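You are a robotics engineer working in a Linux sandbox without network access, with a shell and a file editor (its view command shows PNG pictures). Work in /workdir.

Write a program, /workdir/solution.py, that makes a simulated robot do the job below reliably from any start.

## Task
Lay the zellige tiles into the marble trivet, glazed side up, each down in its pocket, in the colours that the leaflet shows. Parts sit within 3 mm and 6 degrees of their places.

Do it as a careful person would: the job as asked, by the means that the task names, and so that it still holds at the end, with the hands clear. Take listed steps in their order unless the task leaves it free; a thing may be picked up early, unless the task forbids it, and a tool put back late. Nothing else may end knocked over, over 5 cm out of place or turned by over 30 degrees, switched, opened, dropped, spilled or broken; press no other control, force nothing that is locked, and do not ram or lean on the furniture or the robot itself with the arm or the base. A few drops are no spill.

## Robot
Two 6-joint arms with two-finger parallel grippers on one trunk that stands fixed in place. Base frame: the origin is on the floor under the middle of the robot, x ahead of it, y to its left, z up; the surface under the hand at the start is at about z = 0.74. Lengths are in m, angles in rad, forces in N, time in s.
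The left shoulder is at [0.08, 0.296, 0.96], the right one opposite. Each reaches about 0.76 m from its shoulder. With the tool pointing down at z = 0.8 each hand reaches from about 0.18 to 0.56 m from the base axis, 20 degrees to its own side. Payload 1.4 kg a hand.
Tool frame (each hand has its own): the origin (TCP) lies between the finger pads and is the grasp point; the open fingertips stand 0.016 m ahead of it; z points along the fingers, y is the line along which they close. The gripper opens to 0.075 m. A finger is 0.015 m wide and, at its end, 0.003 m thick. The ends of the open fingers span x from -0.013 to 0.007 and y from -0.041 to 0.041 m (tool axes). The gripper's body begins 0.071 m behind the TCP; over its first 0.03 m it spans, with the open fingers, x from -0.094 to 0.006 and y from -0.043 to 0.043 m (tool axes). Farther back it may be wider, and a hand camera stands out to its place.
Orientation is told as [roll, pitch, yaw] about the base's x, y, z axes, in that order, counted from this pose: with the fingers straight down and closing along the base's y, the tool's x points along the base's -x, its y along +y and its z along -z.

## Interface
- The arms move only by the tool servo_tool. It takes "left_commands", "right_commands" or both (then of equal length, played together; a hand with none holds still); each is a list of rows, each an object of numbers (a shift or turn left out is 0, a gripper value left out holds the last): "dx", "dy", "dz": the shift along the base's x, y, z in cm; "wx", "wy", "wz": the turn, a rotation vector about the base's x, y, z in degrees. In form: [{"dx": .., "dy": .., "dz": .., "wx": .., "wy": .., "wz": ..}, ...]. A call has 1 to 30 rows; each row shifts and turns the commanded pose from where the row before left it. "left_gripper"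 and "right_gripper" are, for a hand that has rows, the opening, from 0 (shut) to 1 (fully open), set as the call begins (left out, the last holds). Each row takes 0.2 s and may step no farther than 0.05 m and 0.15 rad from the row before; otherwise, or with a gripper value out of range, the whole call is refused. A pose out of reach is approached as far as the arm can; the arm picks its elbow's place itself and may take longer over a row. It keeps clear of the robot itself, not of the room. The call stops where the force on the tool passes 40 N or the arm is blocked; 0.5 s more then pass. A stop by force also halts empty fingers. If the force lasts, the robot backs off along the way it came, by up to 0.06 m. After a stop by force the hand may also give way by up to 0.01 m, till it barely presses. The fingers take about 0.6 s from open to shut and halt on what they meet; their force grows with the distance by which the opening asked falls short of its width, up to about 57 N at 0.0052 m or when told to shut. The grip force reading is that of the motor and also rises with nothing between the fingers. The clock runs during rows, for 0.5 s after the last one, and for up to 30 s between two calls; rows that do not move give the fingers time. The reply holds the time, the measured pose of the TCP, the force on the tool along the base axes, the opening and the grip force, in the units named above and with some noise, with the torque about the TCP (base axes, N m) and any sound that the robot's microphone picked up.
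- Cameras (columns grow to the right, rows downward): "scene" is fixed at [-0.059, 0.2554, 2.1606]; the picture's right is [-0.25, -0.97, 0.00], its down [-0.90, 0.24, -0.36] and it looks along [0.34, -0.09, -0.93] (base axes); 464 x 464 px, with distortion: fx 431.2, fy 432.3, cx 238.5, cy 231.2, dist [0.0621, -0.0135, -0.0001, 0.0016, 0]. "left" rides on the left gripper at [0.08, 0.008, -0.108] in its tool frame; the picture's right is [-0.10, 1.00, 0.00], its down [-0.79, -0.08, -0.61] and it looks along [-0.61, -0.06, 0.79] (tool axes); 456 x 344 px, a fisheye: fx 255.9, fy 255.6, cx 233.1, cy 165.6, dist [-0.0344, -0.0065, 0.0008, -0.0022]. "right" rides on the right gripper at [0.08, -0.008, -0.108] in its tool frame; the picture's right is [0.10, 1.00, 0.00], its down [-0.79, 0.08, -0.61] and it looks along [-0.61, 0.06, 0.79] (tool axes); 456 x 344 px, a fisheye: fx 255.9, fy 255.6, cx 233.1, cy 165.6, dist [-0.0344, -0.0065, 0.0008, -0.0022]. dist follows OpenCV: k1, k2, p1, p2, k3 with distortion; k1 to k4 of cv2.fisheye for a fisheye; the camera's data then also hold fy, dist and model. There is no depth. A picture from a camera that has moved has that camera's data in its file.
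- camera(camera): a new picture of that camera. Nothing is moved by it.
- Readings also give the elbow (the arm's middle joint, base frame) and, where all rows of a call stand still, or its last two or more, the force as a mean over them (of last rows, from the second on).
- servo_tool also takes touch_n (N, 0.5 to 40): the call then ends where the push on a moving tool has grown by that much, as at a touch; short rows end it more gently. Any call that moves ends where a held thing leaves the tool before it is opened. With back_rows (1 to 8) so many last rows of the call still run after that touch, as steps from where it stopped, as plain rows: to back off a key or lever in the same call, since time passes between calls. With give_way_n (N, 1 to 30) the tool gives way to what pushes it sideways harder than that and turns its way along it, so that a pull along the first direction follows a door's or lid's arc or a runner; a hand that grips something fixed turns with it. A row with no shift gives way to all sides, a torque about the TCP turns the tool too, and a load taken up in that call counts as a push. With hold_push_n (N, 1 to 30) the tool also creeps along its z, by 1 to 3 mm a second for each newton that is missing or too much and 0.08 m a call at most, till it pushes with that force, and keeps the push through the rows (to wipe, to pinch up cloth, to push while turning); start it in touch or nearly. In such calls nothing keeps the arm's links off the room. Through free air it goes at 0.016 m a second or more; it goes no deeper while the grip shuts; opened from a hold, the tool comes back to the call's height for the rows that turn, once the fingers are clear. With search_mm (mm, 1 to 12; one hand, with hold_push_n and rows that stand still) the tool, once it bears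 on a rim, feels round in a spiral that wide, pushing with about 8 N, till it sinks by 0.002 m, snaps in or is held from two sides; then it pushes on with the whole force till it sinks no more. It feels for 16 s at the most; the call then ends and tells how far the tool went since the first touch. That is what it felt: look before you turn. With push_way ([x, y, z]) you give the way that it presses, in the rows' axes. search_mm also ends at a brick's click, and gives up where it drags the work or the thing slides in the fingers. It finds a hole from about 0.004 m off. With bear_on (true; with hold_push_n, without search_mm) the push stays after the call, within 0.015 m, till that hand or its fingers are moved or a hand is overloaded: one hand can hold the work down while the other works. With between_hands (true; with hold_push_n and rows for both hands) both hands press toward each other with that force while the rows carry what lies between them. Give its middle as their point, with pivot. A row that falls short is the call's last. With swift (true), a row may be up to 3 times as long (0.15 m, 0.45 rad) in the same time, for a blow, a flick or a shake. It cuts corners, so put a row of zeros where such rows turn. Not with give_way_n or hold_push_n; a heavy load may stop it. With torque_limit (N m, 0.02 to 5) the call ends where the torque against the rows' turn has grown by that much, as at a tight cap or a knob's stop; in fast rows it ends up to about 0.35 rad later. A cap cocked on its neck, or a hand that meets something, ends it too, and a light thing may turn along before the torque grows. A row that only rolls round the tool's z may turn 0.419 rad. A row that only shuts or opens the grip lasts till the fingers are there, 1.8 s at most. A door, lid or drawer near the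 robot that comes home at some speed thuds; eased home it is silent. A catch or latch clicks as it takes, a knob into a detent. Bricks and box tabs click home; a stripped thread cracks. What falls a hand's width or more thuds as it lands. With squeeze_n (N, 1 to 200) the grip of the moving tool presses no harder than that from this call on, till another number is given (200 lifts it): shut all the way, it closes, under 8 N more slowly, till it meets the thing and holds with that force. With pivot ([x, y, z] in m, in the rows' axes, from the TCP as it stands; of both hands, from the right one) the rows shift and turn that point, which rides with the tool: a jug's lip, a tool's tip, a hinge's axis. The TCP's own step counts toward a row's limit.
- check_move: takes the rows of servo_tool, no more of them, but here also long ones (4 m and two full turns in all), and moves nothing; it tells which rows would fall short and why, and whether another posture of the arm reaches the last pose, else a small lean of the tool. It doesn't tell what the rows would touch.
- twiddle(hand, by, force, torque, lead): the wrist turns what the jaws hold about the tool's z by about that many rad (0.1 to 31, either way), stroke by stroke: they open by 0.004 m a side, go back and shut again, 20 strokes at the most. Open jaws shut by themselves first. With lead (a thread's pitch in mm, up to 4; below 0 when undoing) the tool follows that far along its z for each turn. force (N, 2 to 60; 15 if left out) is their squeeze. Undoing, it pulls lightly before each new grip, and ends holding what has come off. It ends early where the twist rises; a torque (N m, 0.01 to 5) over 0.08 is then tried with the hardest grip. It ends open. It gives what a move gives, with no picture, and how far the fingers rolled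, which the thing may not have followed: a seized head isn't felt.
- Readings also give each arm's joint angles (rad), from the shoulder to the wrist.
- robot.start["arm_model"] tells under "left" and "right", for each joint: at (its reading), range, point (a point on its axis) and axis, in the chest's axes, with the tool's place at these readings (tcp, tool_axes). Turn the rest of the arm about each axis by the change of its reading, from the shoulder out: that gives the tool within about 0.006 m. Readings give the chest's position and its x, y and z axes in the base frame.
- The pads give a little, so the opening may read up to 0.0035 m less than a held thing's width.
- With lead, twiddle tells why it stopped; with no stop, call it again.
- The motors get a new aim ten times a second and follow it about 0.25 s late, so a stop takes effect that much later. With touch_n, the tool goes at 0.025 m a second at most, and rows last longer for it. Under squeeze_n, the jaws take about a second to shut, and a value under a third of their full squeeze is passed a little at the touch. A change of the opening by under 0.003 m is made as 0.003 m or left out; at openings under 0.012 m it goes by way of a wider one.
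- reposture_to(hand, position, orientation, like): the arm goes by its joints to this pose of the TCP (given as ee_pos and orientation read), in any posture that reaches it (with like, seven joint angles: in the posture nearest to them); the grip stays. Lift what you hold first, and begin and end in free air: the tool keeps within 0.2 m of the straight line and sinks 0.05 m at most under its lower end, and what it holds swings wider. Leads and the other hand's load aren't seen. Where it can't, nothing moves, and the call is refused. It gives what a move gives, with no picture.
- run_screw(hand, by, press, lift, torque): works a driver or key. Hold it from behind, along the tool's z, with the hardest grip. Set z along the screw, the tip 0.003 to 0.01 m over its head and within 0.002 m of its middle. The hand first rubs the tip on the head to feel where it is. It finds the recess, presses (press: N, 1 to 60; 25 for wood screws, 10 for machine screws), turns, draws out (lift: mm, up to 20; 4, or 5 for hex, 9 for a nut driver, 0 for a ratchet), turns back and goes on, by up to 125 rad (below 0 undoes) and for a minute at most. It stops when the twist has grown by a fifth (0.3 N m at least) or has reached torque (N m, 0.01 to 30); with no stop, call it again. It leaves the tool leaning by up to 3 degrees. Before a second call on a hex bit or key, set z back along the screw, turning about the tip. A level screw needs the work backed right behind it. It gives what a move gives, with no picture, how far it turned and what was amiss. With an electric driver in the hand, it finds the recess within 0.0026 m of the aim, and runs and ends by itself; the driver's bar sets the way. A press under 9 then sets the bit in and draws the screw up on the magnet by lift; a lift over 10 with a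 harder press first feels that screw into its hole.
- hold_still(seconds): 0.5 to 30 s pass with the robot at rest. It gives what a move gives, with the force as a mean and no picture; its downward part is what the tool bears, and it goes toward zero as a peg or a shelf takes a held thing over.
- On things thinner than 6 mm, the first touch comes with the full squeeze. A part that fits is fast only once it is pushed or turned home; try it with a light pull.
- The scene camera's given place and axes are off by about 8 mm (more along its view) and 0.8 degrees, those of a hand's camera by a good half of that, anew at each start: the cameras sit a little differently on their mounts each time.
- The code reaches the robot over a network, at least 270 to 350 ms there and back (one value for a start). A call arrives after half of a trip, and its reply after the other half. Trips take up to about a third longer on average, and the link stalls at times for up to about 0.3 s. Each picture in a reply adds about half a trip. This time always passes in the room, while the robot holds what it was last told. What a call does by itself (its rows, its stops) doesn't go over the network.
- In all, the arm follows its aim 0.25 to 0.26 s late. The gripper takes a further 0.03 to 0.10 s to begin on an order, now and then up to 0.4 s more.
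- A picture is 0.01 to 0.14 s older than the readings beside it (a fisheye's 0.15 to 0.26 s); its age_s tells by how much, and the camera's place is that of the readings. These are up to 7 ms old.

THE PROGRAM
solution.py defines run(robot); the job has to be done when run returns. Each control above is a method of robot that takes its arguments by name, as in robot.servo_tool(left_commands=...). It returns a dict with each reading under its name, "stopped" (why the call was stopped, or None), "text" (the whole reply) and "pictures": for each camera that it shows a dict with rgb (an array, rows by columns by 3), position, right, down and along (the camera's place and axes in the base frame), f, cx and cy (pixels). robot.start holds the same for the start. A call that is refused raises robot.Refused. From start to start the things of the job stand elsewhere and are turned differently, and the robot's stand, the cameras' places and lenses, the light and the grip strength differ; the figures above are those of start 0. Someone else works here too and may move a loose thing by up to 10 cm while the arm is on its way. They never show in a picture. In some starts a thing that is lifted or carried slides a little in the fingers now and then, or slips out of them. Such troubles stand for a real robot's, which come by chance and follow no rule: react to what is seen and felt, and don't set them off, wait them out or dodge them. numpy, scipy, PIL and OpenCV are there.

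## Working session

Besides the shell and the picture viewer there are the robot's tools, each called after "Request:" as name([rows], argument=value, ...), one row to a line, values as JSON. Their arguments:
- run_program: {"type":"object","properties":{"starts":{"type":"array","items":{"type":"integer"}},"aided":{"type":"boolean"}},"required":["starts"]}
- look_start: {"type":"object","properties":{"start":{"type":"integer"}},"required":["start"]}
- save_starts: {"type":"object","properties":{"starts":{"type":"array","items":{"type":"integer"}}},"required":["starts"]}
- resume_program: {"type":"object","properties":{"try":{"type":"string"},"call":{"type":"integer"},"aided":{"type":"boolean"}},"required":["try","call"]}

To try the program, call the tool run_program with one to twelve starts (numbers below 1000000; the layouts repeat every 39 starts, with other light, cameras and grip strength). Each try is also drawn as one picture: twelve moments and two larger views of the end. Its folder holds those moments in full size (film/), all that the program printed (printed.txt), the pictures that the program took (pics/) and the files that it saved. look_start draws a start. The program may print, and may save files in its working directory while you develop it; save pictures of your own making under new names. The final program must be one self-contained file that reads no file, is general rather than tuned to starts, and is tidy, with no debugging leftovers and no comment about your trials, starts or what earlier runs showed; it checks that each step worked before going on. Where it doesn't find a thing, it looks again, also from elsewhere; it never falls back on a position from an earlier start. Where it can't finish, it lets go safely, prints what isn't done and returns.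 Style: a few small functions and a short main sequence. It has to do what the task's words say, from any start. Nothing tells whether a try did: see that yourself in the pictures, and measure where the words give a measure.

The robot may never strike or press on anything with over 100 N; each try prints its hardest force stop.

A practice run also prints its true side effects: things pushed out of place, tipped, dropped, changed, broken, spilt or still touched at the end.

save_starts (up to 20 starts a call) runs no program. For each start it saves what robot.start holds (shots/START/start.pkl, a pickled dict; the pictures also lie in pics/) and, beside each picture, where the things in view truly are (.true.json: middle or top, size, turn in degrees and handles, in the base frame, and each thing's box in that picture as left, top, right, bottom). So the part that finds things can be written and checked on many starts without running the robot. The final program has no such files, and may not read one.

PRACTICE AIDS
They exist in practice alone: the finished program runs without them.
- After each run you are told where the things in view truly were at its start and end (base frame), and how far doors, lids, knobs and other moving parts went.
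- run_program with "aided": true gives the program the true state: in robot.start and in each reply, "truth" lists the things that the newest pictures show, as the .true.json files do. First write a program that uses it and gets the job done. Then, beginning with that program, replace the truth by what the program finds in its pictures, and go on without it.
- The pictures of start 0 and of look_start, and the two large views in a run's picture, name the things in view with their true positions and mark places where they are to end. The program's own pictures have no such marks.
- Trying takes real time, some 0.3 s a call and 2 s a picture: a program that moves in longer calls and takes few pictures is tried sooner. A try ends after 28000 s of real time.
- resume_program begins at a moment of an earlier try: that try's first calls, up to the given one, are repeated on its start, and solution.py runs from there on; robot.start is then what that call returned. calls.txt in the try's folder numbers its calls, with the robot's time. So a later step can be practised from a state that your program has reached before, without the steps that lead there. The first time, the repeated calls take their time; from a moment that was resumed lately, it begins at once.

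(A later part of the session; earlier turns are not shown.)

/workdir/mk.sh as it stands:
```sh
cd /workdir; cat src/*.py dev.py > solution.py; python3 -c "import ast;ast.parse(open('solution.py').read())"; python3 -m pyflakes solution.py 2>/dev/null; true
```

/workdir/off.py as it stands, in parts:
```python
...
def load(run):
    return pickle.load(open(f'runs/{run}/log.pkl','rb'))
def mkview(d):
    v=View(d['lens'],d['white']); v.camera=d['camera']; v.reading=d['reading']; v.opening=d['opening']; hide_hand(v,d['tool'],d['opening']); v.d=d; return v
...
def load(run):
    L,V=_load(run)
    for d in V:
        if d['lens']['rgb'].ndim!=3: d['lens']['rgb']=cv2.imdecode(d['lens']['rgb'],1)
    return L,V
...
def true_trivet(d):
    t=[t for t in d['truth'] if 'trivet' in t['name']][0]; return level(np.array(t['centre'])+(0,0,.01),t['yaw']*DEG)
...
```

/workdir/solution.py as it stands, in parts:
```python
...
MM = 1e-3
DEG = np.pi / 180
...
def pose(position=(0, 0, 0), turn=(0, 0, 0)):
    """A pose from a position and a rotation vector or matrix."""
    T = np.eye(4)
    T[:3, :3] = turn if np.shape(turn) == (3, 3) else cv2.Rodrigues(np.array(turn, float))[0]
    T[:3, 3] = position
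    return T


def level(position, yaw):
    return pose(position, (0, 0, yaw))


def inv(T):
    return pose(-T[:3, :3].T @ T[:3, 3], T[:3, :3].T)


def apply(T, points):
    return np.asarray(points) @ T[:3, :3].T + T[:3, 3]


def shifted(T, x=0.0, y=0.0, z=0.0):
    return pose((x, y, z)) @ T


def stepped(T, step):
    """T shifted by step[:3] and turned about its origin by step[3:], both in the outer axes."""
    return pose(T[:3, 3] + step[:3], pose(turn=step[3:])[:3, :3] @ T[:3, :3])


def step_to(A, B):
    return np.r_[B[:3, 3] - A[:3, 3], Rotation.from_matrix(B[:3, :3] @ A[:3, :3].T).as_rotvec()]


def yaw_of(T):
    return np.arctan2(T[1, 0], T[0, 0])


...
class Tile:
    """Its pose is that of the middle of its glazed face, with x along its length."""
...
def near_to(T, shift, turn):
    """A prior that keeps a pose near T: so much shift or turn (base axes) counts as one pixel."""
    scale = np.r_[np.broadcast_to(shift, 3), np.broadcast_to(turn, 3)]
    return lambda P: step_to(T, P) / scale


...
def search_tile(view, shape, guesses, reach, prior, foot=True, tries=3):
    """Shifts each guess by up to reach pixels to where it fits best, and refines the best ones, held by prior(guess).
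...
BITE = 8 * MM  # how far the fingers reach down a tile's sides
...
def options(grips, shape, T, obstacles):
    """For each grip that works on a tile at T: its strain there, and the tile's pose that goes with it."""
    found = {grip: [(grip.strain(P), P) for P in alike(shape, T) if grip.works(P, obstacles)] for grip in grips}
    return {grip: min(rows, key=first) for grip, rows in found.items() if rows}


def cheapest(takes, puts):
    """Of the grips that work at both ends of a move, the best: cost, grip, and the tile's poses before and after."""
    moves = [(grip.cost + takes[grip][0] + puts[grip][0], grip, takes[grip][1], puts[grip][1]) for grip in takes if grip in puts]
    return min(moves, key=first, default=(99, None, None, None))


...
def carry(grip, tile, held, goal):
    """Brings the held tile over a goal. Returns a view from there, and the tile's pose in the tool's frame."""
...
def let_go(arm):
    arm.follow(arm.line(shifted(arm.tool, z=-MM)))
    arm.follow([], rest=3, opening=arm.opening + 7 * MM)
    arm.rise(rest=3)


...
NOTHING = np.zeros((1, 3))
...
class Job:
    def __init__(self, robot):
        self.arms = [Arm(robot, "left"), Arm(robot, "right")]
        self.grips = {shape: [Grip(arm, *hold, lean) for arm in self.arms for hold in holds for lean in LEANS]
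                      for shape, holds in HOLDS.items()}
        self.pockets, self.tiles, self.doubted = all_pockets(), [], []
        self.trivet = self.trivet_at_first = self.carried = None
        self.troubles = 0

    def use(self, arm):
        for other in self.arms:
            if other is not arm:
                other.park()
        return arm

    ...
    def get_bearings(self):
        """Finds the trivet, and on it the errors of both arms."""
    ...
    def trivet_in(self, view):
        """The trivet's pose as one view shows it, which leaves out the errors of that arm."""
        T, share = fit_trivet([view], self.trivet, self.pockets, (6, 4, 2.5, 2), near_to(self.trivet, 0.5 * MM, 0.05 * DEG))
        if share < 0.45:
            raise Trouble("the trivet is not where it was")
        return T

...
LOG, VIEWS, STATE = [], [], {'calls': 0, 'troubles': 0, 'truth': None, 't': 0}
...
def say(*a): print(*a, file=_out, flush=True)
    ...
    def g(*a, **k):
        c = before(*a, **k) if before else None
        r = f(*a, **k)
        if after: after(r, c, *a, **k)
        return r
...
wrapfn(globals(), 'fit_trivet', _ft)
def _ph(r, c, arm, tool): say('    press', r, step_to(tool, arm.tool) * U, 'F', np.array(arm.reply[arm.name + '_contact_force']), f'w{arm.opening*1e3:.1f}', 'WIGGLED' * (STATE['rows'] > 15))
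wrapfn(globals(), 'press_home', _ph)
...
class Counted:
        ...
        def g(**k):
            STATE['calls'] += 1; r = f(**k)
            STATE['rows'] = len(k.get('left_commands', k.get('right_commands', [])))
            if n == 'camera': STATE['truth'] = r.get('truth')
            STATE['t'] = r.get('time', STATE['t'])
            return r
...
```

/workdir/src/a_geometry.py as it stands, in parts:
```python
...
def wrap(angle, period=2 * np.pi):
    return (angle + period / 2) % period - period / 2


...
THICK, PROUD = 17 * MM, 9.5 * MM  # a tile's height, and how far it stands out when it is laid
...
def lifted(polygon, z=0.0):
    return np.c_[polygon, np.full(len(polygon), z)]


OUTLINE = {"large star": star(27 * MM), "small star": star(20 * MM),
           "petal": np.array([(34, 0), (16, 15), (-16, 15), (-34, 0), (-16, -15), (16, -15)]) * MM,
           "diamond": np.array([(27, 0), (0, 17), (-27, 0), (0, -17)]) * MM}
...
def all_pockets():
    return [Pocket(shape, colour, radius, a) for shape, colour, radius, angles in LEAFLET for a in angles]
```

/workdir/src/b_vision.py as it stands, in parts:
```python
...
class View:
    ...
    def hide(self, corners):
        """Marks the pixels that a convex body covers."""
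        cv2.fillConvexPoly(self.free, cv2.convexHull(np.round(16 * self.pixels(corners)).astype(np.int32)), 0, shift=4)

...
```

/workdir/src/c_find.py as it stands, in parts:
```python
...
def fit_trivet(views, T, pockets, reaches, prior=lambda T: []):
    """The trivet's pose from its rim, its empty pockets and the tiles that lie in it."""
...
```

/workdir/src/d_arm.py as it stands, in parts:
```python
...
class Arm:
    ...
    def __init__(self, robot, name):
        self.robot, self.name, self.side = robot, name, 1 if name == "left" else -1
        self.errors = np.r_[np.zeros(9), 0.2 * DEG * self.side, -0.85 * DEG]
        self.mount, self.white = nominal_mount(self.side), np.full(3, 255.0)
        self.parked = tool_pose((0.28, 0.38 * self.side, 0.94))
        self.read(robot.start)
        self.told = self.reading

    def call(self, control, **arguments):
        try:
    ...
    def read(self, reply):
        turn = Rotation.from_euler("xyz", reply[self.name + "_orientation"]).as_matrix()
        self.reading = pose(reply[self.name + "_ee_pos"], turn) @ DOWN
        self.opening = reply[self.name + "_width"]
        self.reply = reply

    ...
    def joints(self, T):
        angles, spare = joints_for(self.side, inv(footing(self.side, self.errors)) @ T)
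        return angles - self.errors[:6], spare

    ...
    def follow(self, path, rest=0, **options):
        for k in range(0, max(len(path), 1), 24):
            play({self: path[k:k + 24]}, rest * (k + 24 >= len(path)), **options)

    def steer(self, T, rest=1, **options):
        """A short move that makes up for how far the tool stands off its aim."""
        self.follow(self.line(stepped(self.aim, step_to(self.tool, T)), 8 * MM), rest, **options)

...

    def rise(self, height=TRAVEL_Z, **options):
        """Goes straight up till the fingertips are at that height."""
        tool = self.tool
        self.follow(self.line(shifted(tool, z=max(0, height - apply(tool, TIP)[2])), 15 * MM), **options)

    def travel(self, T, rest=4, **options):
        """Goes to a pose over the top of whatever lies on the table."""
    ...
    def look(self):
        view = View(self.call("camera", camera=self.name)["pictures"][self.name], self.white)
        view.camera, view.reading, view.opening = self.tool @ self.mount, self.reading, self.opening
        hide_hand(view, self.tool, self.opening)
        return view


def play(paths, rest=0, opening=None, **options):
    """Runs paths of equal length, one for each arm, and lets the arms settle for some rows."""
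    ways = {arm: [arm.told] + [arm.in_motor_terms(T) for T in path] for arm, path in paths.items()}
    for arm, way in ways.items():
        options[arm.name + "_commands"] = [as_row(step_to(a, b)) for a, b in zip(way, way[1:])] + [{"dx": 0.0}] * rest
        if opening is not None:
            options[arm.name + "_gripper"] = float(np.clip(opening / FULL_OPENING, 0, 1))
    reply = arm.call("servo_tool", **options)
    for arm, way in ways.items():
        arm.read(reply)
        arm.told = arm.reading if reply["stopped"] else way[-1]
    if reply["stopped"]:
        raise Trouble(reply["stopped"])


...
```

```bash
cd /workdir && cat runs/021_start3/trace.txt | cut -c1-190 | tail -72
```

```text
above [-0.3  1.6 10.6  0.1  0.6 -0. ] aim [-0.3  0.5  8.1  0.7  0.1  0.9]
  push 3 [0.1 1.9 5.3 0.1 0.5 0.1] [-0.1, -0.5, 1.8] 1.9s 
  push 3 [-0.1  1.7 -1.9  0.2  0.5  0.1] [0.4, 1.1, 1.7] 1.8s 
  push 3 [-0.3  1.9 -4.2  0.1  0.6  0.1] [-1.3, 0.5, 6.6] 1.9s 
  up [ 1.9 -0.8 -5.   0.  -0.2  0. ]
above [-0.   0.8 10.7 -0.  -0.6  0.2] aim [-0.  -0.1 12.6 -0.2 -0.5 -0.1]
  push 6 [ 0.7  0.7 -2.3  0.1 -0.5  0.2] [0.1, 0.1, 2.3] 1.8s 
  push 6 [ 0.3  1.3 -4.5  0.1 -0.5  0.3] [-0.9, 0.5, 9.3] 1.9s 
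  push 6 [ 0.5  1.1 -4.   0.1 -0.5  0.3] [-2.2, 1.4, 7.5] 1.9s 
  up [ 2.  -0.6 -7.5 -0.2 -0.3 -0. ]
above [-0.3  1.5  9.3 -0.   0.1  0.6] aim [ 0.   1.6 12.6 -0.1 -0.   0. ]
  push 3 [-0.5  1.5  6.4 -0.   0.1  0.6] [-2.2, 0.3, 1.0] 1.8s 
  push 3 [ 0.1  1.5  3.3 -0.   0.   0.6] [-0.3, 0.1, 1.1] 1.9s 
  push 3 [ 0.2  1.8  0.7  0.1 -0.1  0.6] [0.1, 0.2, 1.4] 1.8s 
  up [-1.7  0.3 -3.5  0.  -0.1  0.1]
above [-3.1  0.1 10.1  0.3  0.6 -0.1] aim [-1.8 -3.4  9.9 -0.1  0.5 -0.4]
  push 3 [-1.7 -1.1  4.2  0.2  0.4 -0.2] [-0.2, 0.6, 1.3] 1.9s 
  push 3 [-1.7 -0.8 -2.2  0.3  0.3 -0.3] [-0.6, 0.9, 2.2] 1.8s 
  push 3 [-2.1 -0.7 -3.8  0.3  0.4 -0.2] [0.9, 0.6, 7.1] 1.9s 
  up [ 0.5 -0.9 -7.6 -0.1 -0.1 -0.1]
above [-1.1 -1.  11.2 -0.3  0.5  0.1] aim [-0.  -0.4  8.4  0.1  0.5  0.6]
  push 3 [-1.9 -1.1  2.7 -0.5  0.8  0.2] [-6.3, -0.8, 0.5] 1.8s 
  push 3 [-2.1 -0.6  1.4 -0.3  0.9  0.3] [-4.3, -0.7, 4.9] 1.9s 
  push 3 [-2.  -0.5  1.5 -0.2  1.   0.3] [-3.6, -1.0, 5.7] 1.9s 
  up [ 0.3  1.7 -7.3  0.1 -0.3  0.2]
above [ 1.4  0.3 13.1  0.2 -0.6  0.2] aim [ 0.1 -1.2 15.2  0.  -0.3 -0.3]
  push 6 [ 1.1  0.7  1.5  0.2 -0.6  0.3] [-0.1, -0.5, 5.9] 1.9s 
  push 6 [ 1.2  0.6  1.1  0.3 -0.6  0.2] [0.1, -1.4, 7.7] 1.8s 
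  push 6 [ 1.2  0.8  1.1  0.4 -0.6  0.2] [0.0, -0.8, 8.2] 1.9s 
  up [  0.6   0.7 -10.    0.    0.1   0.1]
above [ 0.4  0.4 12.3  0.2  0.1 -0. ] aim [ 0.2 -0.7 16.1 -0.3 -0.5 -0.5]
  push 3 [ 0.4  0.2  6.3 -0.  -0.  -0.2] [-1.1, -0.1, 0.9] 1.9s 
  push 3 [ 0.7  0.3  0.9  0.1 -0.  -0.1] [0.5, -0.2, 2.5] 1.9s 
  push 3 [ 0.8  0.   0.8  0.1 -0.2 -0.1] [0.7, 0.3, 6.3] 1.9s 
  up [-1.   0.3 -3.5 -0.  -0.1  0.1]
above [-2.3  0.2 11.1  0.  -0.1  0. ] aim [-2.   1.5 12.1  0.3 -0.3  1.4]
  push 3 [-2.5  0.1  4.8  0.  -0.1  0. ] [0.3, -0.1, 1.8] 1.8s 
  push 3 [-2.7  0.5 -0.2 -0.  -0.   0.2] [-0.6, -2.0, 3.5] 1.9s 
  push 3 [-2.7  0.5 -0.3  0.1 -0.1  0.2] [0.3, -1.0, 4.6] 1.8s 
  up [ 1.4 -1.5 -0.1  0.2 -0.5  0.1]
steer [-5.1 -1.2 -5.1 -0.4  1.1  0.1] aim [ 0.3  4.8  5.8 -0.1 -0.7  1. ] q [ 28.3  67.5   0.   35.   68.9  83.6 -42.3] 0.58
steer [ 0.2  1.5  3.9  0.2 -0.1  0.1] aim [ 0.1  3.3  1.9 -0.4 -0.5  0.9] q [ 28.3  67.4   0.   34.1  68.4  83.6 -42.4] 0.58
steer [-1.5 -0.7 -4.5 -0.1  0.3  0.2] aim [ 1.6  4.   6.4 -0.3 -0.9  0.8] q [ 28.2  67.3   0.   36.3  66.9  83.6 -42.5] 0.6
steer [ 5.   3.6  3.   0.7 -1.4  0.2] aim [-3.4  0.3  3.4 -1.   0.5  0.6] q [ 28.3  67.5   0.   34.2  67.   83.7 -42.5] 0.57
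steer [-1.1  0.2 -1.8 -0.   0.1  0.2] aim [-2.3  0.1  5.2 -1.   0.4  0.4] q [ 28.3  67.5   0.   35.4  67.5  83.7 -42.5] 0.57
  down [-1.5 -1.6  6.4 -0.1  0.4  0. ]
  down [-2.4 -1.5  3.5 -0.3  0.7  0.1]
  down [-4.4 -3.1 -7.2 -0.6  1.2 -0. ]
steer [-0.2 -0.1  1.9  0.1  0.3 -0.4] aim [ 0.2  3.   5.  -0.1 -0.9  1.1] q [ 25.7  55.1   0.   57.4  50.8  76.4 -43.1] 1.01
steer [-1.3  0.5 -1.4  0.1  0.1  0.1] aim [ 1.5  2.5  6.4 -0.2 -1.1  1. ] q [ 25.8  55.2   0.   59.2  48.8  76.4 -43.5] 1.03
steer [-0.3 -0.  -0.9  0.1 -0.1  0.1] aim [ 1.8  2.5  7.3 -0.3 -1.   0.9] q [ 25.7  55.2   0.   59.1  48.7  76.4 -43.6] 1.02
steer [ 2.5  0.6  1.4  0.3 -0.5  0.2] aim [-0.7  2.   5.9 -0.6 -0.4  0.6] q [ 25.7  55.2   0.   58.7  48.7  76.4 -43.7] 1.01
steer [-0.1 -0.2 -0.8  0.1 -0.1  0.1] aim [-0.6  2.2  6.7 -0.7 -0.3  0.5] q [ 25.7  55.1   0.   59.2  48.7  76.4 -43.6] 1.01
  down [-1.1 -1.1  7.9  0.   0.1  0.1]
  down [-0.7 -1.1  5.   0.  -0.   0. ]
  down [-1.6 -0.8  0.1  0.1 -0.1  0.1]
steer [ 0.3 -0.9  0.6 -0.  -0.1 -0.1] aim [-2.9 -0.3 -0.8  0.9  0.9 -1.1] q [ 31.5  68.8   0.   34.3  52.4  77.7 -22.8] 0.52
steer [-1.   2.  -0.2  0.4  0.5 -0.1] aim [-1.9 -2.3 -0.6  0.5  0.4 -0.9] q [ 31.3  69.1   0.   34.8  52.4  77.6 -23.1] 0.56
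steer [-2.3  1.3 -6.1  0.4  0.6 -0.2] aim [ 0.4 -3.6  5.5  0.  -0.2 -0.8] q [ 31.4  69.2   0.   35.8  51.4  77.6 -23.1] 0.57
steer [-0.1 -1.  -0.2  0.1 -0.1 -0.2] aim [ 0.5 -2.6  5.7 -0.  -0.2 -0.5] q [ 31.5  68.8   0.   35.5  51.4  77.6 -23. ] 0.57
steer [ 0.5  0.1  0.7 -0.  -0.1 -0.1] aim [-0.  -2.8  5.   0.  -0.1 -0.4] q [ 31.4  68.6   0.   35.6  51.3  77.6 -23. ] 0.57
  down [-0.2  1.1  7.4  0.   0.  -0.1]
  down [ 1.6 -0.5  6.7 -0.3 -0.5 -0.1]
  down [-0.1  0.6 -0.6 -0.1 -0.2 -0.1]
steer [-0.8  0.4  1.8  0.   0.4  0.3] aim [-2.   0.7 -2.3 -0.5  0.6 -0.3] q [-18.8  58.2   0.   53.7  59.9 114.2  66.4] 0.93
steer [-1.8 -1.2 -0.1 -0.2  0.7  0.2] aim [-0.2  1.9 -2.2 -0.3 -0.1 -0.5] q [-18.6  58.4   0.   54.8  58.9 114.2  66.5] 0.96
steer [-1.3  0.8 -4.  -0.   0.1  0.3] aim [ 1.2  1.1  1.8 -0.3 -0.2 -0.8] q [-18.8  58.3   0.   56.   57.3 114.1  66.4] 0.97
steer [ 1.5  0.6 -0.9  0.2 -0.5  0.2] aim [-0.4  0.4  2.6 -0.5  0.3 -0.9] q [-18.8  58.2   0.   55.4  57.3 114.1  66.4] 0.96
steer [ 1.7  1.2  1.9  0.1 -0.3  0. ] aim [-2.  -0.7  0.7 -0.6  0.6 -0.9] q [-18.8  58.3   0.   54.7  58.1 114.1  66.2] 0.95
  down [ 1.1  0.7 11.1  0.1 -0.1 -0.1]
  down [ 0.7 -0.2  5.3  0.1  0.1 -0.1]
  down [ 1.7  0.   1.9  0.1 -0.1 -0.1]
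```

```bash
cd /workdir && cp -r src old/src_v3 && python3 - <<'E'
import re
p='src/d_arm.py'; s=open(p).read()
s=s.replace('''    def rise(self, height''','''    def push_down(self, path=(), rest=10, force=6, **options):
        """Sinks till the tool bears on something, and keeps that push along a path. Returns the tool's height."""
        self.follow(path, rest, hold_push_n=force, push_way=[0, 0, -1], **options)
        self.told[2, 3] = self.reading[2, 3] - force * 0.7 * MM
        return self.tool[2, 3]

    def rise(self, height''')
s=s.replace("self.told = self.reading\n\n    def call","self.told = self.reading.copy()\n\n    def call")
s=s.replace("arm.told = arm.reading if reply","arm.told = arm.reading.copy() if reply")
open(p,'w').write(s)
E
cat > exp2.py <<'E'

def _exp(robot):
    job = Job(robot); job.get_bearings()
    Wt = [t for v in VIEWS for t in v['truth'] if 'trivet' in t['name']][0]
    Wt = level(np.array(Wt['centre']) + (0, 0, .01), Wt['yaw'] * DEG); Wt = Wt @ level((0, 0, 0), np.pi * round((yaw_of(job.trivet) - yaw_of(Wt)) / np.pi)); G = job.trivet @ inv(Wt)
    L, R = job.arms
    def truth_of(seat, shape):
        arm.look(); c = apply(inv(G) @ seat, (0, 0, -.0085))
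        t = min([t for t in STATE['truth'] if shape in t['name']], key=lambda t: np.linalg.norm(c - t['centre']))
        return f"TRUE{(t['centre'] - c) * 1e3} tilt {t['tilt']}"
    for arm, shape, colour, x, y, z, yaw, lean, k in CASES:
        tile = Tile(shape, colour, level((x * MM, y * MM, z * MM), yaw * DEG)); arm = job.arms[arm]; pocket = job.pockets[k]
        grips = [g for g in job.grips[shape] if g.arm is arm and g.firm and abs(g.lean - lean * DEG) < .01]
        _, grip, start, seat = cheapest(options(grips, shape, tile.pose, NOTHING), options(grips, shape, job.trivet @ pocket.seat, NOTHING))
        tile.pose = start; job.use(arm)
        T = tile.pose @ pose((0, 0, BITE)) @ grip.hold
        arm.travel(shifted(T, z=25 * MM), opening=0, rest=2)
        arm.steer(shifted(T, z=10 * MM))
        dz = arm.push_down() - T[2, 3]; say('felt', round(dz * 1e3, 1), arm.reply[arm.name + '_contact_force'])
        planned = shifted(tile.pose, z=dz)
        arm.steer(planned @ pose((0, 0, 35 * MM)) @ grip.hold, rest=0)
        arm.follow([], rest=3, opening=grip.width + 12 * MM)
        tile.pose, _, clear = search_tile(arm.look(), tile.shape, [planned], 16, lambda T: near_to(T, (5 * MM, 5 * MM, .1 * MM), (0.2 * DEG, 0.2 * DEG, 10 * DEG)))
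        say('seen', step_to(planned, tile.pose) * U, clear)
        arm.steer(tile.pose @ pose((0, 0, 13 * MM)) @ grip.hold); arm.steer(tile.pose @ pose((0, 0, 13 * MM)) @ grip.hold); arm.steer(tile.pose @ grip.hold)
        x, _, z = (inv(arm.tool) @ tile.pose)[:3, 3]
        arm.follow([], rest=6, opening=0, squeeze_n=50)
        held = pose((x, 0, z), inv(grip.hold)[:3, :3]); say('held', step_to(inv(grip.hold), held) * U, 'w', arm.opening)
        local = inv(job.trivet) @ seat
        for n, (ox, oy) in enumerate([(0, 0), (4, 0), (0, 4), (-6, 0), (0, -5), (4, 0), (0, 4), (-6, 0), (0, -5), (0, 0)]):
            view, held2 = carry(grip, tile, held, seat)
            tool = job.trivet_in(view) @ local @ inv(held2)
            goal = shifted(job.trivet_in(view) @ local @ pose((ox * MM, oy * MM, 0)) @ inv(held2), z=11 * MM)
            say(' try', (ox, oy), 'elbow', round(arm.joints(tool)[0][2], 2), 'held', step_to(held, held2) * U)
            arm.steer(goal); errs = [step_to(goal, arm.tool)[:3] * 1e3]
            for _ in range(2):
                aim = stepped(arm.aim, step_to(arm.tool, goal))
                arm.follow([shifted(aim, z=h * MM) for h in (8, 16, 16, 12, 8, 4, 0)], rest=1); errs.append(step_to(goal, arm.tool)[:3] * 1e3)
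            say('   approach', *errs)
            t0 = arm.reply['time']
            if n < 5:
                arm.push_down(); say('   push', step_to(tool, arm.tool) * U, np.array(arm.reply[arm.name + '_contact_force']), truth_of(seat, shape))
                turns = np.arange(1, 21) * np.pi / 5
                circles = np.minimum(np.minimum(1.3 * turns, 8), 4 * (turns[-1] - turns)) * MM * np.array([np.cos(turns), np.sin(turns)])
                arm.push_down([shifted(arm.aim, x, y) for x, y in circles.T], rest=3)
                say('   wigg', step_to(tool, arm.tool) * U, np.array(arm.reply[arm.name + '_contact_force']), truth_of(seat, shape))
            else:
                try: arm.push_down(force=8, search_mm=7)
                except Trouble: STATE['troubles'] = 0
                arm.told = arm.reading.copy()
                say('   srch', step_to(tool, arm.tool) * U, np.array(arm.reply[arm.name + '_contact_force']), f"{arm.reply['time'] - t0:.0f}s", arm.reply['text'].split('time:')[0][-160:].replace('\n', ' '), truth_of(seat, shape))
        let_go(arm); say('  end', truth_of(seat, shape), [t['centre'] for t in STATE['truth'] if 'trivet' in t['name']], Wt[:3, 3] * 1e3); pocket.filled = True
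CASES = [(0, 'petal', 'blue', 279.3, 360.8, 756.3, 69, 27, 3), (1, 'diamond', 'yellow', 454.1, -244.2, 761.4, 91, 10, 10), (1, 'petal', 'blue', 451.1, -343.7, 761.9, 86, 34, 4)]
_run = _exp
E
sh mk.sh && cat exp2.py >> solution.py
```

```text
(no output)
```

Request:
run_program(starts=[3], aided=true)

```text
start 3: the program ran to its end; ended at 460 s after 166 calls; force stops 0; side effects: none; picture: runs/022_start3/film.png
truly, at the start (base frame, m): marble trivet middle [0.51, 0.03, 0.75], turned -78.0 degrees; large star tile middle [0.468, 0.383, 0.756], turned 166.0 degrees; petal tile middle [0.399, 0.517, 0.756], turned 133.0 degrees; diamond tile middle [0.366, 0.425, 0.756], turned 31.0 degrees; petal tile middle [0.533, 0.5, 0.756], turned -90.0 degrees; diamond tile middle [0.533, -0.34, 0.756], turned -87.0 degrees; petal tile middle [0.278, 0.362, 0.748], turned 70.0 degrees; diamond tile middle [0.465, -0.24, 0.756], turned -87.0 degrees; petal tile middle [0.533, 0.3, 0.756], turned -93.0 degrees; diamond tile middle [0.479, 0.476, 0.756], turned -85.0 degrees; petal tile middle [0.465, -0.34, 0.756], turned -93.0 degrees; diamond tile middle [0.444, -0.463, 0.756], turned -176.0 degrees; petal tile middle [0.533, -0.24, 0.756], turned -90.0 degrees; diamond tile middle [0.428, 0.282, 0.756], turned -28.0 degrees; petal tile middle [0.295, -0.275, 0.748], turned 114.0 degrees; diamond tile middle [0.533, 0.4, 0.756], turned -87.0 degrees
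truly, at the end (base frame, m): marble trivet middle [0.51, 0.03, 0.75], turned -78.0 degrees; large star tile middle [0.468, 0.383, 0.756], turned 166.0 degrees; petal tile middle [0.399, 0.517, 0.756], turned 133.0 degrees; diamond tile middle [0.366, 0.425, 0.756], turned 31.0 degrees; petal tile middle [0.533, 0.5, 0.756], turned -90.0 degrees; diamond tile middle [0.533, -0.34, 0.756], turned -87.0 degrees; petal tile middle [0.547, -0.023, 0.761], turned -56.0 degrees; diamond tile middle [0.426, -0.244, 0.756], turned -85.0 degrees; petal tile middle [0.533, 0.3, 0.756], turned -93.0 degrees; diamond tile middle [0.479, 0.476, 0.756], turned -85.0 degrees; petal tile middle [0.465, -0.34, 0.756], turned -93.0 degrees; diamond tile middle [0.444, -0.463, 0.756], turned -176.0 degrees; petal tile middle [0.533, -0.24, 0.756], turned -90.0 degrees; diamond tile middle [0.428, 0.282, 0.756], turned -28.0 degrees; petal tile middle [0.295, -0.275, 0.748], turned 114.0 degrees; diamond tile middle [0.533, 0.4, 0.756], turned -87.0 degrees
      ~~~~~^^^^^^^^^^^^^^^^^^^^^^^^
  File "solution.py", line 877, in carry
    raise Trouble(f"the {arm.name} hand does not hold its tile")
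<run_path>.Trouble: the right hand does not hold its tile
```

```bash
cd /workdir && cat runs/022_start3/trace.txt | grep -v '^    trivet\|^    carry' | cut -c1-260 | head -60
```

```text
bearings [506.4  23.2 760. ] y101 t0 [array([-1.3,  0.5,  0.6, -1.2,  1.4, -2.2, -2. , -0.2,  1.8,  0.3, -0.9]), array([-1.3,  0.6,  1.2,  1.4,  0.7,  0.7,  2. ,  0.2, -1.9,  0.1, -0.9])]
felt 1.5 [1.5, 0.4, -1.8]
seen [-0.6 -2.1 -0.  -0.  -0.   0.5] 0.8200418383578791
held [0.  0.  1.4 0.  0.  0. ] w 0.0288
 try (0, 0) elbow 0.75 held [0.1 0.  0.3 0.  0.4 0. ]
   approach [ 0.3  1.9 -0.9] [-1.   0.1  0.3] [ 0.7 -1.8 -0. ]
   push [ 0.5 -1.9  6.2 -0.4 -0.2 -0.4] [3.1 0.  8.4] TRUE[ 1.8 -3.3  7. ] tilt 1
   wigg [ 10.1 -10.6   6.2  -2.5  -2.5  -0.5] [ 3.5 -1.9  6.7] TRUE[ 10.8 -15.3   8. ] tilt 4
 try (4, 0) elbow 0.75 held [0.  0.  0.2 0.  0.3 0. ]
   approach [-0.3 -1.1  0. ] [-0.1  1.2  1. ] [-0.6 -0.1  0.4]
   push [-0.3 -1.9  3.2  0.4  0.6  0.1] [-7.1  4.1  4.1] TRUE[ 0.8 -1.3  4. ] tilt 0
   wigg [-0.1 -1.4 -1.3  0.5  0.4  0.1] [-0.1  0.3  7. ] TRUE[ 0.8 -1.3  0. ] tilt 0
 try (0, 4) elbow 0.74 held [-0.1 -0.   0.   0.   0.2  0. ]
   approach [-0.5  1.5 -0.3] [ 0.7 -0.9  2.9] [0.8 0.4 0.8]
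   push [ 3.9  2.1  5.7 -0.2  0.1 -0. ] [-5.4  2.5  5. ] TRUE[ 2.8 -0.3  7. ] tilt 1
   wigg [ 8.3 -4.   4.9 -1.7 -0.9 -0.6] [-2.2  0.5  5.9] TRUE[ 7.8 -8.3  7. ] tilt 3
 try (-6, 0) elbow 0.73 held [-0.1 -0.  -0.  -0.   0.2  0. ]
   approach [-2.3 -0.  -1.4] [ 2.7 -1.7  6.9] [-0.2 -0.  -0.2]
   push [-3.3  4.8  4.6 -0.1  0.1  0.4] [-3.5  2.3  5.5] TRUE[-3.2  2.7  7. ] tilt 1
   wigg [-0.2  2.5 -2.8 -0.6 -0.7  0.7] [ 3.4 -2.4  7.2] TRUE[-0.2 -0.3  0. ] tilt 0
 try (0, -5) elbow 0.77 held [-0.5 -0.   0.1 -0.   0.6 -0. ]
   approach [ 0.7 -0.7  0. ] [ 0.2 -0.6  0.3] [-0.9  0.5 -1.2]
   push [-4.8 -2.7  6.3 -0.1 -0.  -0.1] [-0.8  1.7  5.7] TRUE[-5.2 -4.3  8. ] tilt 0
   wigg [ 3.6 -9.4  6.3 -1.7 -2.1 -0.1] [ 3.4 -3.1  6.4] TRUE[  2.8 -13.3   8. ] tilt 2
 try (4, 0) elbow 0.76 held [-0.2  0.   0.3  0.   0.5  0. ]
   approach [-0.1 -0.8  0.3] [-0.3  0.9 -0.2] [ 0.1  0.6 -1.2]
!! TROUBLE stopped in row 10 (left hand): it sank and bears again, or is held from two sides; the commanded pose is now the measured one call 113
   srch [-1.4  2.4 -1.1 -3.7 -3.3 -0.3] [-2.   0.7  3.9] 18s  TRUE[-0.2  0.7  1. ] tilt 3
 try (0, 4) elbow 0.77 held [-0.7  0.  -0.1 -0.   0.6  0. ]
   approach [-1.1  1.8 -1.3] [-0.2 -1.2 -0.7] [-0.7  0.  -1.5]
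   srch [ 8.3  1.2  5.  -1.9 -1.1 -0.7] [ 2.9 -2.2  9.1] 18s  TRUE[ 6.8 -2.3  7. ] tilt 0
 try (-6, 0) elbow 0.78 held [-0.8  0.  -0.1 -0.   0.7  0. ]
   approach [-1.5  3.8 -3.9] [ 2.6 -1.7  3.3] [ 0.5 -0.9  1. ]
!! TROUBLE stopped in row 10 (left hand): it sank and bears again, or is held from two sides; the commanded pose is now the measured one call 129
   srch [ 1.   0.4 -1.6 -1.5 -0.8  0.1] [-3.8  2.9  1.3] 5s  TRUE[ 0.8 -0.3  0. ] tilt 0
 try (0, -5) elbow 0.78 held [-0.9  0.  -0.1 -0.   0.7  0. ]
   approach [-2.4  1.7 -3.5] [0.3 0.1 1.1] [ 0.  -0.1  1.8]
   srch [-3.3 -3.1  3.4 -2.7 -1.  -0.3] [-6.9  4.7  9.6] 18s  TRUE[-2.2 -4.3  7. ] tilt 1
 try (0, 0) elbow 0.78 held [-1.1  0.  -0.3  0.   0.6  0. ]
   approach [ 0.6  1.9 -2.7] [ 0.9 -1.   0.4] [-0.6 -1.3  0.2]
   srch [ 2.8  3.  -3.7 -2.   0.4 -0.1] [-9.2  3.2 10. ] 18s  TRUE[ 0.8 -0.3  0. ] tilt 2
  end TRUE[ 0.8 -0.3  0. ] tilt 0 [[0.51, 0.03, 0.75]] [510.  30. 760.]
felt -14.8 [0.0, 0.0, 2.2]
seen [ 3.4 -6.4  0.  -0.  -0.  -0.7] 0.14353875426900678
held [-0.1 -0.   4.6  0.   0.   0. ] w 0.0
!! TROUBLE the right hand does not hold its tile call 166
Traceback (most recent call last):
  File "solution.py", line 1298, in run
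    try: _run(Counted(robot))
         ~~~~^^^^^^^^^^^^^^^^
  File "solution.py", line 1331, in _exp
    view, held2 = carry(grip, tile, held, seat)
                  ~~~~~^^^^^^^^^^^^^^^^^^^^^^^^
  File "solution.py", line 877, in carry
    raise Trouble(f"the {arm.name} hand does not hold its tile")
<run_path>.Trouble: the right hand does not hold its tile
```

```bash
cd /workdir && cat > e2.py <<'E'
from off import *
L,V=load('022_start3')
M=pickle.load(open('runs/022_start3/moves.pkl','rb'))
Wt=true_trivet(V[5]); first_=[l for l in L if l['kind']=='trivet'][0]; T0=first_['guess']
Wt = Wt @ level((0, 0, 0), np.pi * round((yaw_of(T0) - yaw_of(Wt)) / np.pi))
pk=all_pockets(); seat=T0@pk[3].seat
held=None
for i,d in enumerate(V):
    if i<14 or d['side']!=1: continue
    v=mkview(d)
    c=[l for l in L if l['kind']=='carry' and l['view']==i]
    if c: held=inv(d['tool'])@c[0]['T']
    T=d['tool']@held
    v.hide(apply(T, np.concatenate([lifted(1.1 * OUTLINE['petal'], z) for z in (0, -THICK)])))
    W,share=fit_trivet([v],T0,pk,(6,4,2.5,2),near_to(T0,.5*MM,.05*DEG))
    W2,share2=fit_trivet([v],T0,pk,(6,4,2.5,2,1.5))
    t=min([t for t in d['truth'] if 'petal' in t['name']],key=lambda t:np.linalg.norm(T[:3,3]-t['centre']))
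    tr=apply(inv(Wt@pk[3].seat),np.array(t['centre'])+(0,0,.0085))*1e3
    f=lambda W:apply(inv(W@pk[3].seat),T[:3,3])*1e3
    print(i,d['who'][:5],f'{share:.2f}','seat in view',step_to(seat,W@pk[3].seat)*U,'| tile',f(W),'free',f(W2),f'{share2:.2f}','true',tr,'yaw',round(wrap(yaw_of(T)-yaw_of(W@pk[3].seat),np.pi)/DEG,1),round(wrap(t['yaw']*DEG-yaw_of(Wt@pk[3].seat),np.pi)/DEG,1))
E
cat lib.py | head -20; python3 e2.py
```

```text
import glob as _g, os as _o
exec(''.join(open(f).read() for f in sorted(_g.glob(_o.path.dirname(_o.path.abspath(__file__))+'/src/*.py'))))
np.set_printoptions(precision=3,suppress=True,linewidth=170)
14 carry 0.97 seat in view [ 0.1 -2.4  1.4 -0.  -0.1 -0.1] | tile [-4.2  0.7 32.5] free [-4.2  0.7 32.5] 0.96 true [-3.   0.5 32. ] yaw 0.7 0.5
15 truth 0.95 seat in view [-0.4 -2.   0.5 -0.  -0.  -0.1] | tile [ 2.6 -0.5  7.1] free [ 2.5 -0.4  7.1] 0.92 true [ 3.7 -0.4  7. ] yaw -0.4 -0.5
16 truth 0.95 seat in view [ 0.7  0.5  0.4  0.  -0.  -0. ] | tile [17.2  0.5  7.5] free [17.3  0.5  7.5] 0.92 true [18.7  0.2  8. ] yaw -0.6 -0.5
17 carry 0.96 seat in view [ 1.7  0.7  1.1 -0.  -0.   0. ] | tile [-1.4 -3.7 22.6] free [-1.4 -3.6 22.6] 0.94 true [ 0. -4. 23.] yaw -0.0 -0.5
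18 truth 0.96 seat in view [ 0.9 -0.8  0.5 -0.  -0.  -0. ] | tile [0.5 0.1 3.7] free [0.5 0.2 3.7] 0.93 true [ 1.5 -0.1  4. ] yaw 0.2 -0.5
19 truth 0.95 seat in view [ 1.2 -0.2  0.6 -0.  -0.  -0. ] | tile [ 0.6  0.1 -0.9] free [ 0.5  0.1 -0.9] 0.92 true [ 1.5 -0.1  0. ] yaw 0.2 -0.5
20 carry 0.95 seat in view [ 0.4 -1.7  2.  -0.  -0.1 -0.1] | tile [-4.6 -2.1 25.5] free [-4.5 -2.  25.5] 0.95 true [-3.8 -2.5 26. ] yaw 0.1 -0.5
21 truth 0.96 seat in view [ 1.6  0.   0.7 -0.  -0.   0. ] | tile [1.3 2.5 7.1] free [1.3 2.5 7.1] 0.93 true [1.8 2.1 7. ] yaw -0.1 -0.5
22 truth 0.95 seat in view [ 1.8  1.5  0.1  0.  -0.   0. ] | tile [10.1  1.7  7. ] free [10.2  1.7  7. ] 0.93 true [11.2  1.7  7. ] yaw -0.7 -1.5
23 carry 0.96 seat in view [ 0.7 -1.8  2.5 -0.  -0.1 -0.1] | tile [-5.9 -1.5 20.7] free [-5.9 -1.4 20.6] 0.95 true [-4.7 -1.9 21. ] yaw -0.3 -0.5
24 truth 0.96 seat in view [ 0.6 -0.9  0.3 -0.   0.  -0. ] | tile [-5.  -0.5  6.9] free [-5.1 -0.5  6.9] 0.94 true [-4.1 -1.1  7. ] yaw 0.4 0.5
25 truth 0.96 seat in view [ 0.7 -0.2  0.6 -0.   0.   0. ] | tile [-0.7  0.4 -0.8] free [-0.7  0.3 -0.8] 0.93 true [ 0.1 -0.4  0. ] yaw 0.6 0.5
26 carry 0.96 seat in view [-0.1 -2.4  1.3 -0.  -0.  -0.1] | tile [-4.9 -2.  27.1] free [-4.9 -2.  27.1] 0.95 true [-4.7 -1.9 27. ] yaw 0.4 0.5
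27 truth 0.96 seat in view [ 0.2 -1.4  0.5 -0.  -0.  -0. ] | tile [ 0.3 -6.3  7. ] free [ 0.2 -6.2  7. ] 0.94 true [ 0.5 -6.7  8. ] yaw -0.1 -0.5
28 truth 0.96 seat in view [ 1.2  0.7  0.4 -0.   0.   0. ] | tile [12.1 -4.8  7.5] free [12.1 -4.9  7.4] 0.92 true [12.5 -5.2  8. ] yaw -0.2 -0.5
29 carry 0.96 seat in view [ 1.4  0.1  1.1 -0.  -0.   0. ] | tile [-2.9 -6.2 24.7] free [-2.9 -6.2 24.7] 0.94 true [-3.1 -6.7 26. ] yaw 0.1 -0.5
30 truth 0.95 seat in view [ 1.5  0.7  0.8 -0.  -0.   0. ] | tile [-1.5 -0.1 -0.3] free [-1.5 -0.2 -0.3] 0.92 true [-0.8  0.2  1. ] yaw -0.3 -0.5
31 carry 0.97 seat in view [-0.  -2.2  1.1 -0.  -0.1 -0.1] | tile [-4.3  0.9 27.6] free [-4.3  1.  27.7] 0.96 true [-4.4  0.3 28. ] yaw 0.1 -0.5
32 truth 0.97 seat in view [ 1.3  0.9 -0.2  0.1 -0.   0. ] | tile [5.9 4.7 6.5] free [5.9 4.7 6.4] 0.94 true [5.7 4.3 7. ] yaw -0.8 -0.5
33 carry 0.97 seat in view [ 0.  -2.   1.  -0.  -0.  -0.1] | tile [-8.4  1.3 21.2] free [-8.4  1.3 21.2] 0.95 true [-8.8  0.9 22. ] yaw 0.3 0.5
34 truth 0.94 seat in view [ 0.3 -1.2  1.2 -0.  -0.  -0.1] | tile [ 0.9  0.3 -1.6] free [ 0.9  0.4 -1.7] 0.91 true [0.6 0.5 0. ] yaw 0.1 -0.5
35 carry 0.96 seat in view [ 0.2 -1.8  1.3  0.  -0.1 -0.1] | tile [-1.4 -0.2 27.3] free [-1.4 -0.2 27.4] 0.96 true [-1.3 -0.6 29. ] yaw 0.1 -0.5
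36 truth 0.95 seat in view [-0.3 -0.9 -1.   0.1 -0.  -0. ] | tile [ 2.3 -4.7  5.9] free [ 2.3 -4.6  6. ] 0.93 true [ 2.2 -4.3  7. ] yaw -0.4 -0.5
37 carry 0.97 seat in view [ 0.6 -1.1  1.1 -0.  -0.1 -0. ] | tile [-9.5  0.8 20.2] free [-9.6  0.9 20.3] 0.96 true [-10.2   0.6  21. ] yaw 0.7 0.5
38 truth 0.94 seat in view [ 2.2  2.1 -1.3  0.1 -0.   0.1] | tile [ 1.1  0.6 -1.1] free [ 1.3  0.6 -1.2] 0.92 true [0.6 0.5 0. ] yaw -0.2 -0.5
39 truth 0.96 seat in view [ 1.6 -0.5  2.8 -0.  -0.1 -0. ] | tile [-4.6  3.  21.7] free [-4.5  3.1 21.6] 0.95 true [0.6 0.5 0. ] yaw -0.7 -0.5
```

```bash
cd /workdir && cat > e3.py <<'E'
from off import *
import glob,sys
for run in sorted(glob.glob('runs/019*')+glob.glob('runs/020*')+glob.glob('runs/018*')):
    run=run[5:]
    try: L,V=load(run)
    except Exception as e: print(run,e); continue
    for k,l in enumerate(L):
        if l['kind']!='carry': continue
        d=V[l['view']]; tv=[m for m in L[k:k+2] if m['kind']=='trivet' and m['views']==[l['view']]]
        if not tv or not d['truth']: continue
        W=tv[0]['T']; Wt=true_trivet(d); Wt = Wt @ level((0, 0, 0), np.pi * round((yaw_of(W) - yaw_of(Wt)) / np.pi))
        ts=[t for t in d['truth'] if l['shape'] in t['name']]
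        if not ts: continue
        G=W@inv(Wt); t=min(ts,key=lambda t:np.linalg.norm(l['T'][:3,3]-apply(G,t['centre'])))
        true=apply(G,np.array(t['centre'])+(0,0,.0085))
        if np.linalg.norm(true-l['T'][:3,3])>.02: continue
        v=mkview(d); tool=d['tool']; held=inv(tool)@l['guess']
        pr=lambda T: step_to(held, inv(tool) @ T) / (30 * MM, 0.2 * MM, 30 * MM, 0.2 * DEG, 0.5 * DEG, 0.2 * DEG)
        T,_,c=search_tile(v,l['shape'],[l['T']],4,lambda T:pr)
        ray=true-v.camera[:3,3]; h=np.r_[ray[:2],0]/np.hypot(*ray[:2]); B=np.array([h,np.cross((0,0,1),h),(0,0,1)])
        print(run,d['side'],l['shape'][:7].ljust(7),f"slant {np.degrees(np.arctan2(np.hypot(*ray[:2]),-ray[2])):.0f}",'used',B@(l['T'][:3,3]-true)*1e3,'free',B@(T[:3,3]-true)*1e3,f'{c:.2f}')
E
python3 e3.py
```

```text
020_start3 1 large s slant 55 used [-1.4 -0.1  0.1] free [-1.6 -0.1  0.3] 0.66
020_start3 -1 petal   slant 43 used [ 0.8 -0.7 -2.1] free [-0.6 -0.6 -0.3] 0.78
020_start3 1 petal   slant 46 used [-1.4  0.2 -0.3] free [-1.5  0.1  0.4] 0.84
020_start3 1 petal   slant 61 used [ 1.1  0.8 -1.1] free [ 0.3  0.7 -0.6] 0.82
020_start3 -1 petal   slant 68 used [ 1.6 -0.7 -1.9] free [-4.  -0.4  2.1] 0.74
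020_start3 -1 petal   slant 45 used [ 1.1 -1.  -3.6] free [-1.3 -0.8  0.3] 0.81
020_start3 -1 petal   slant 45 used [ 1.9 -0.7 -5.7] free [-1.3 -0.4 -0.2] 0.80
020_start3 1 petal   slant 46 used [-1.3 -0.5  0.1] free [-1.3 -0.5  0.2] 0.82
020_start3 1 petal   slant 63 used [ 1.2  0.4 -1.4] free [ 1.   0.3 -0.3] 0.85
020_start3 1 diamond slant 46 used [ 0.9  0.3 -1.9] free [-1.   0.1  0.5] 0.86
020_start3 -1 diamond slant 44 used [ 2.3 -0.9 -2.3] free [ 0.8 -0.9 -0.4] 0.82
020_start3 -1 diamond slant 44 used [ 4.2 -1.1 -6.1] free [ 1.8 -0.9 -2.8] 0.90
020_start3 -1 diamond slant 44 used [ 0.4 -1.  -1.4] free [ 1.6 -1.1 -2.7] 0.88
020_start3 -1 diamond slant 54 used [ 0.8 -1.  -1.5] free [ 3.4 -1.1 -3.7] 0.87
020_start3 -1 diamond slant 54 used [ 0.8 -0.5 -1.5] free [ 1.1 -0.6 -1.7] 0.87
```

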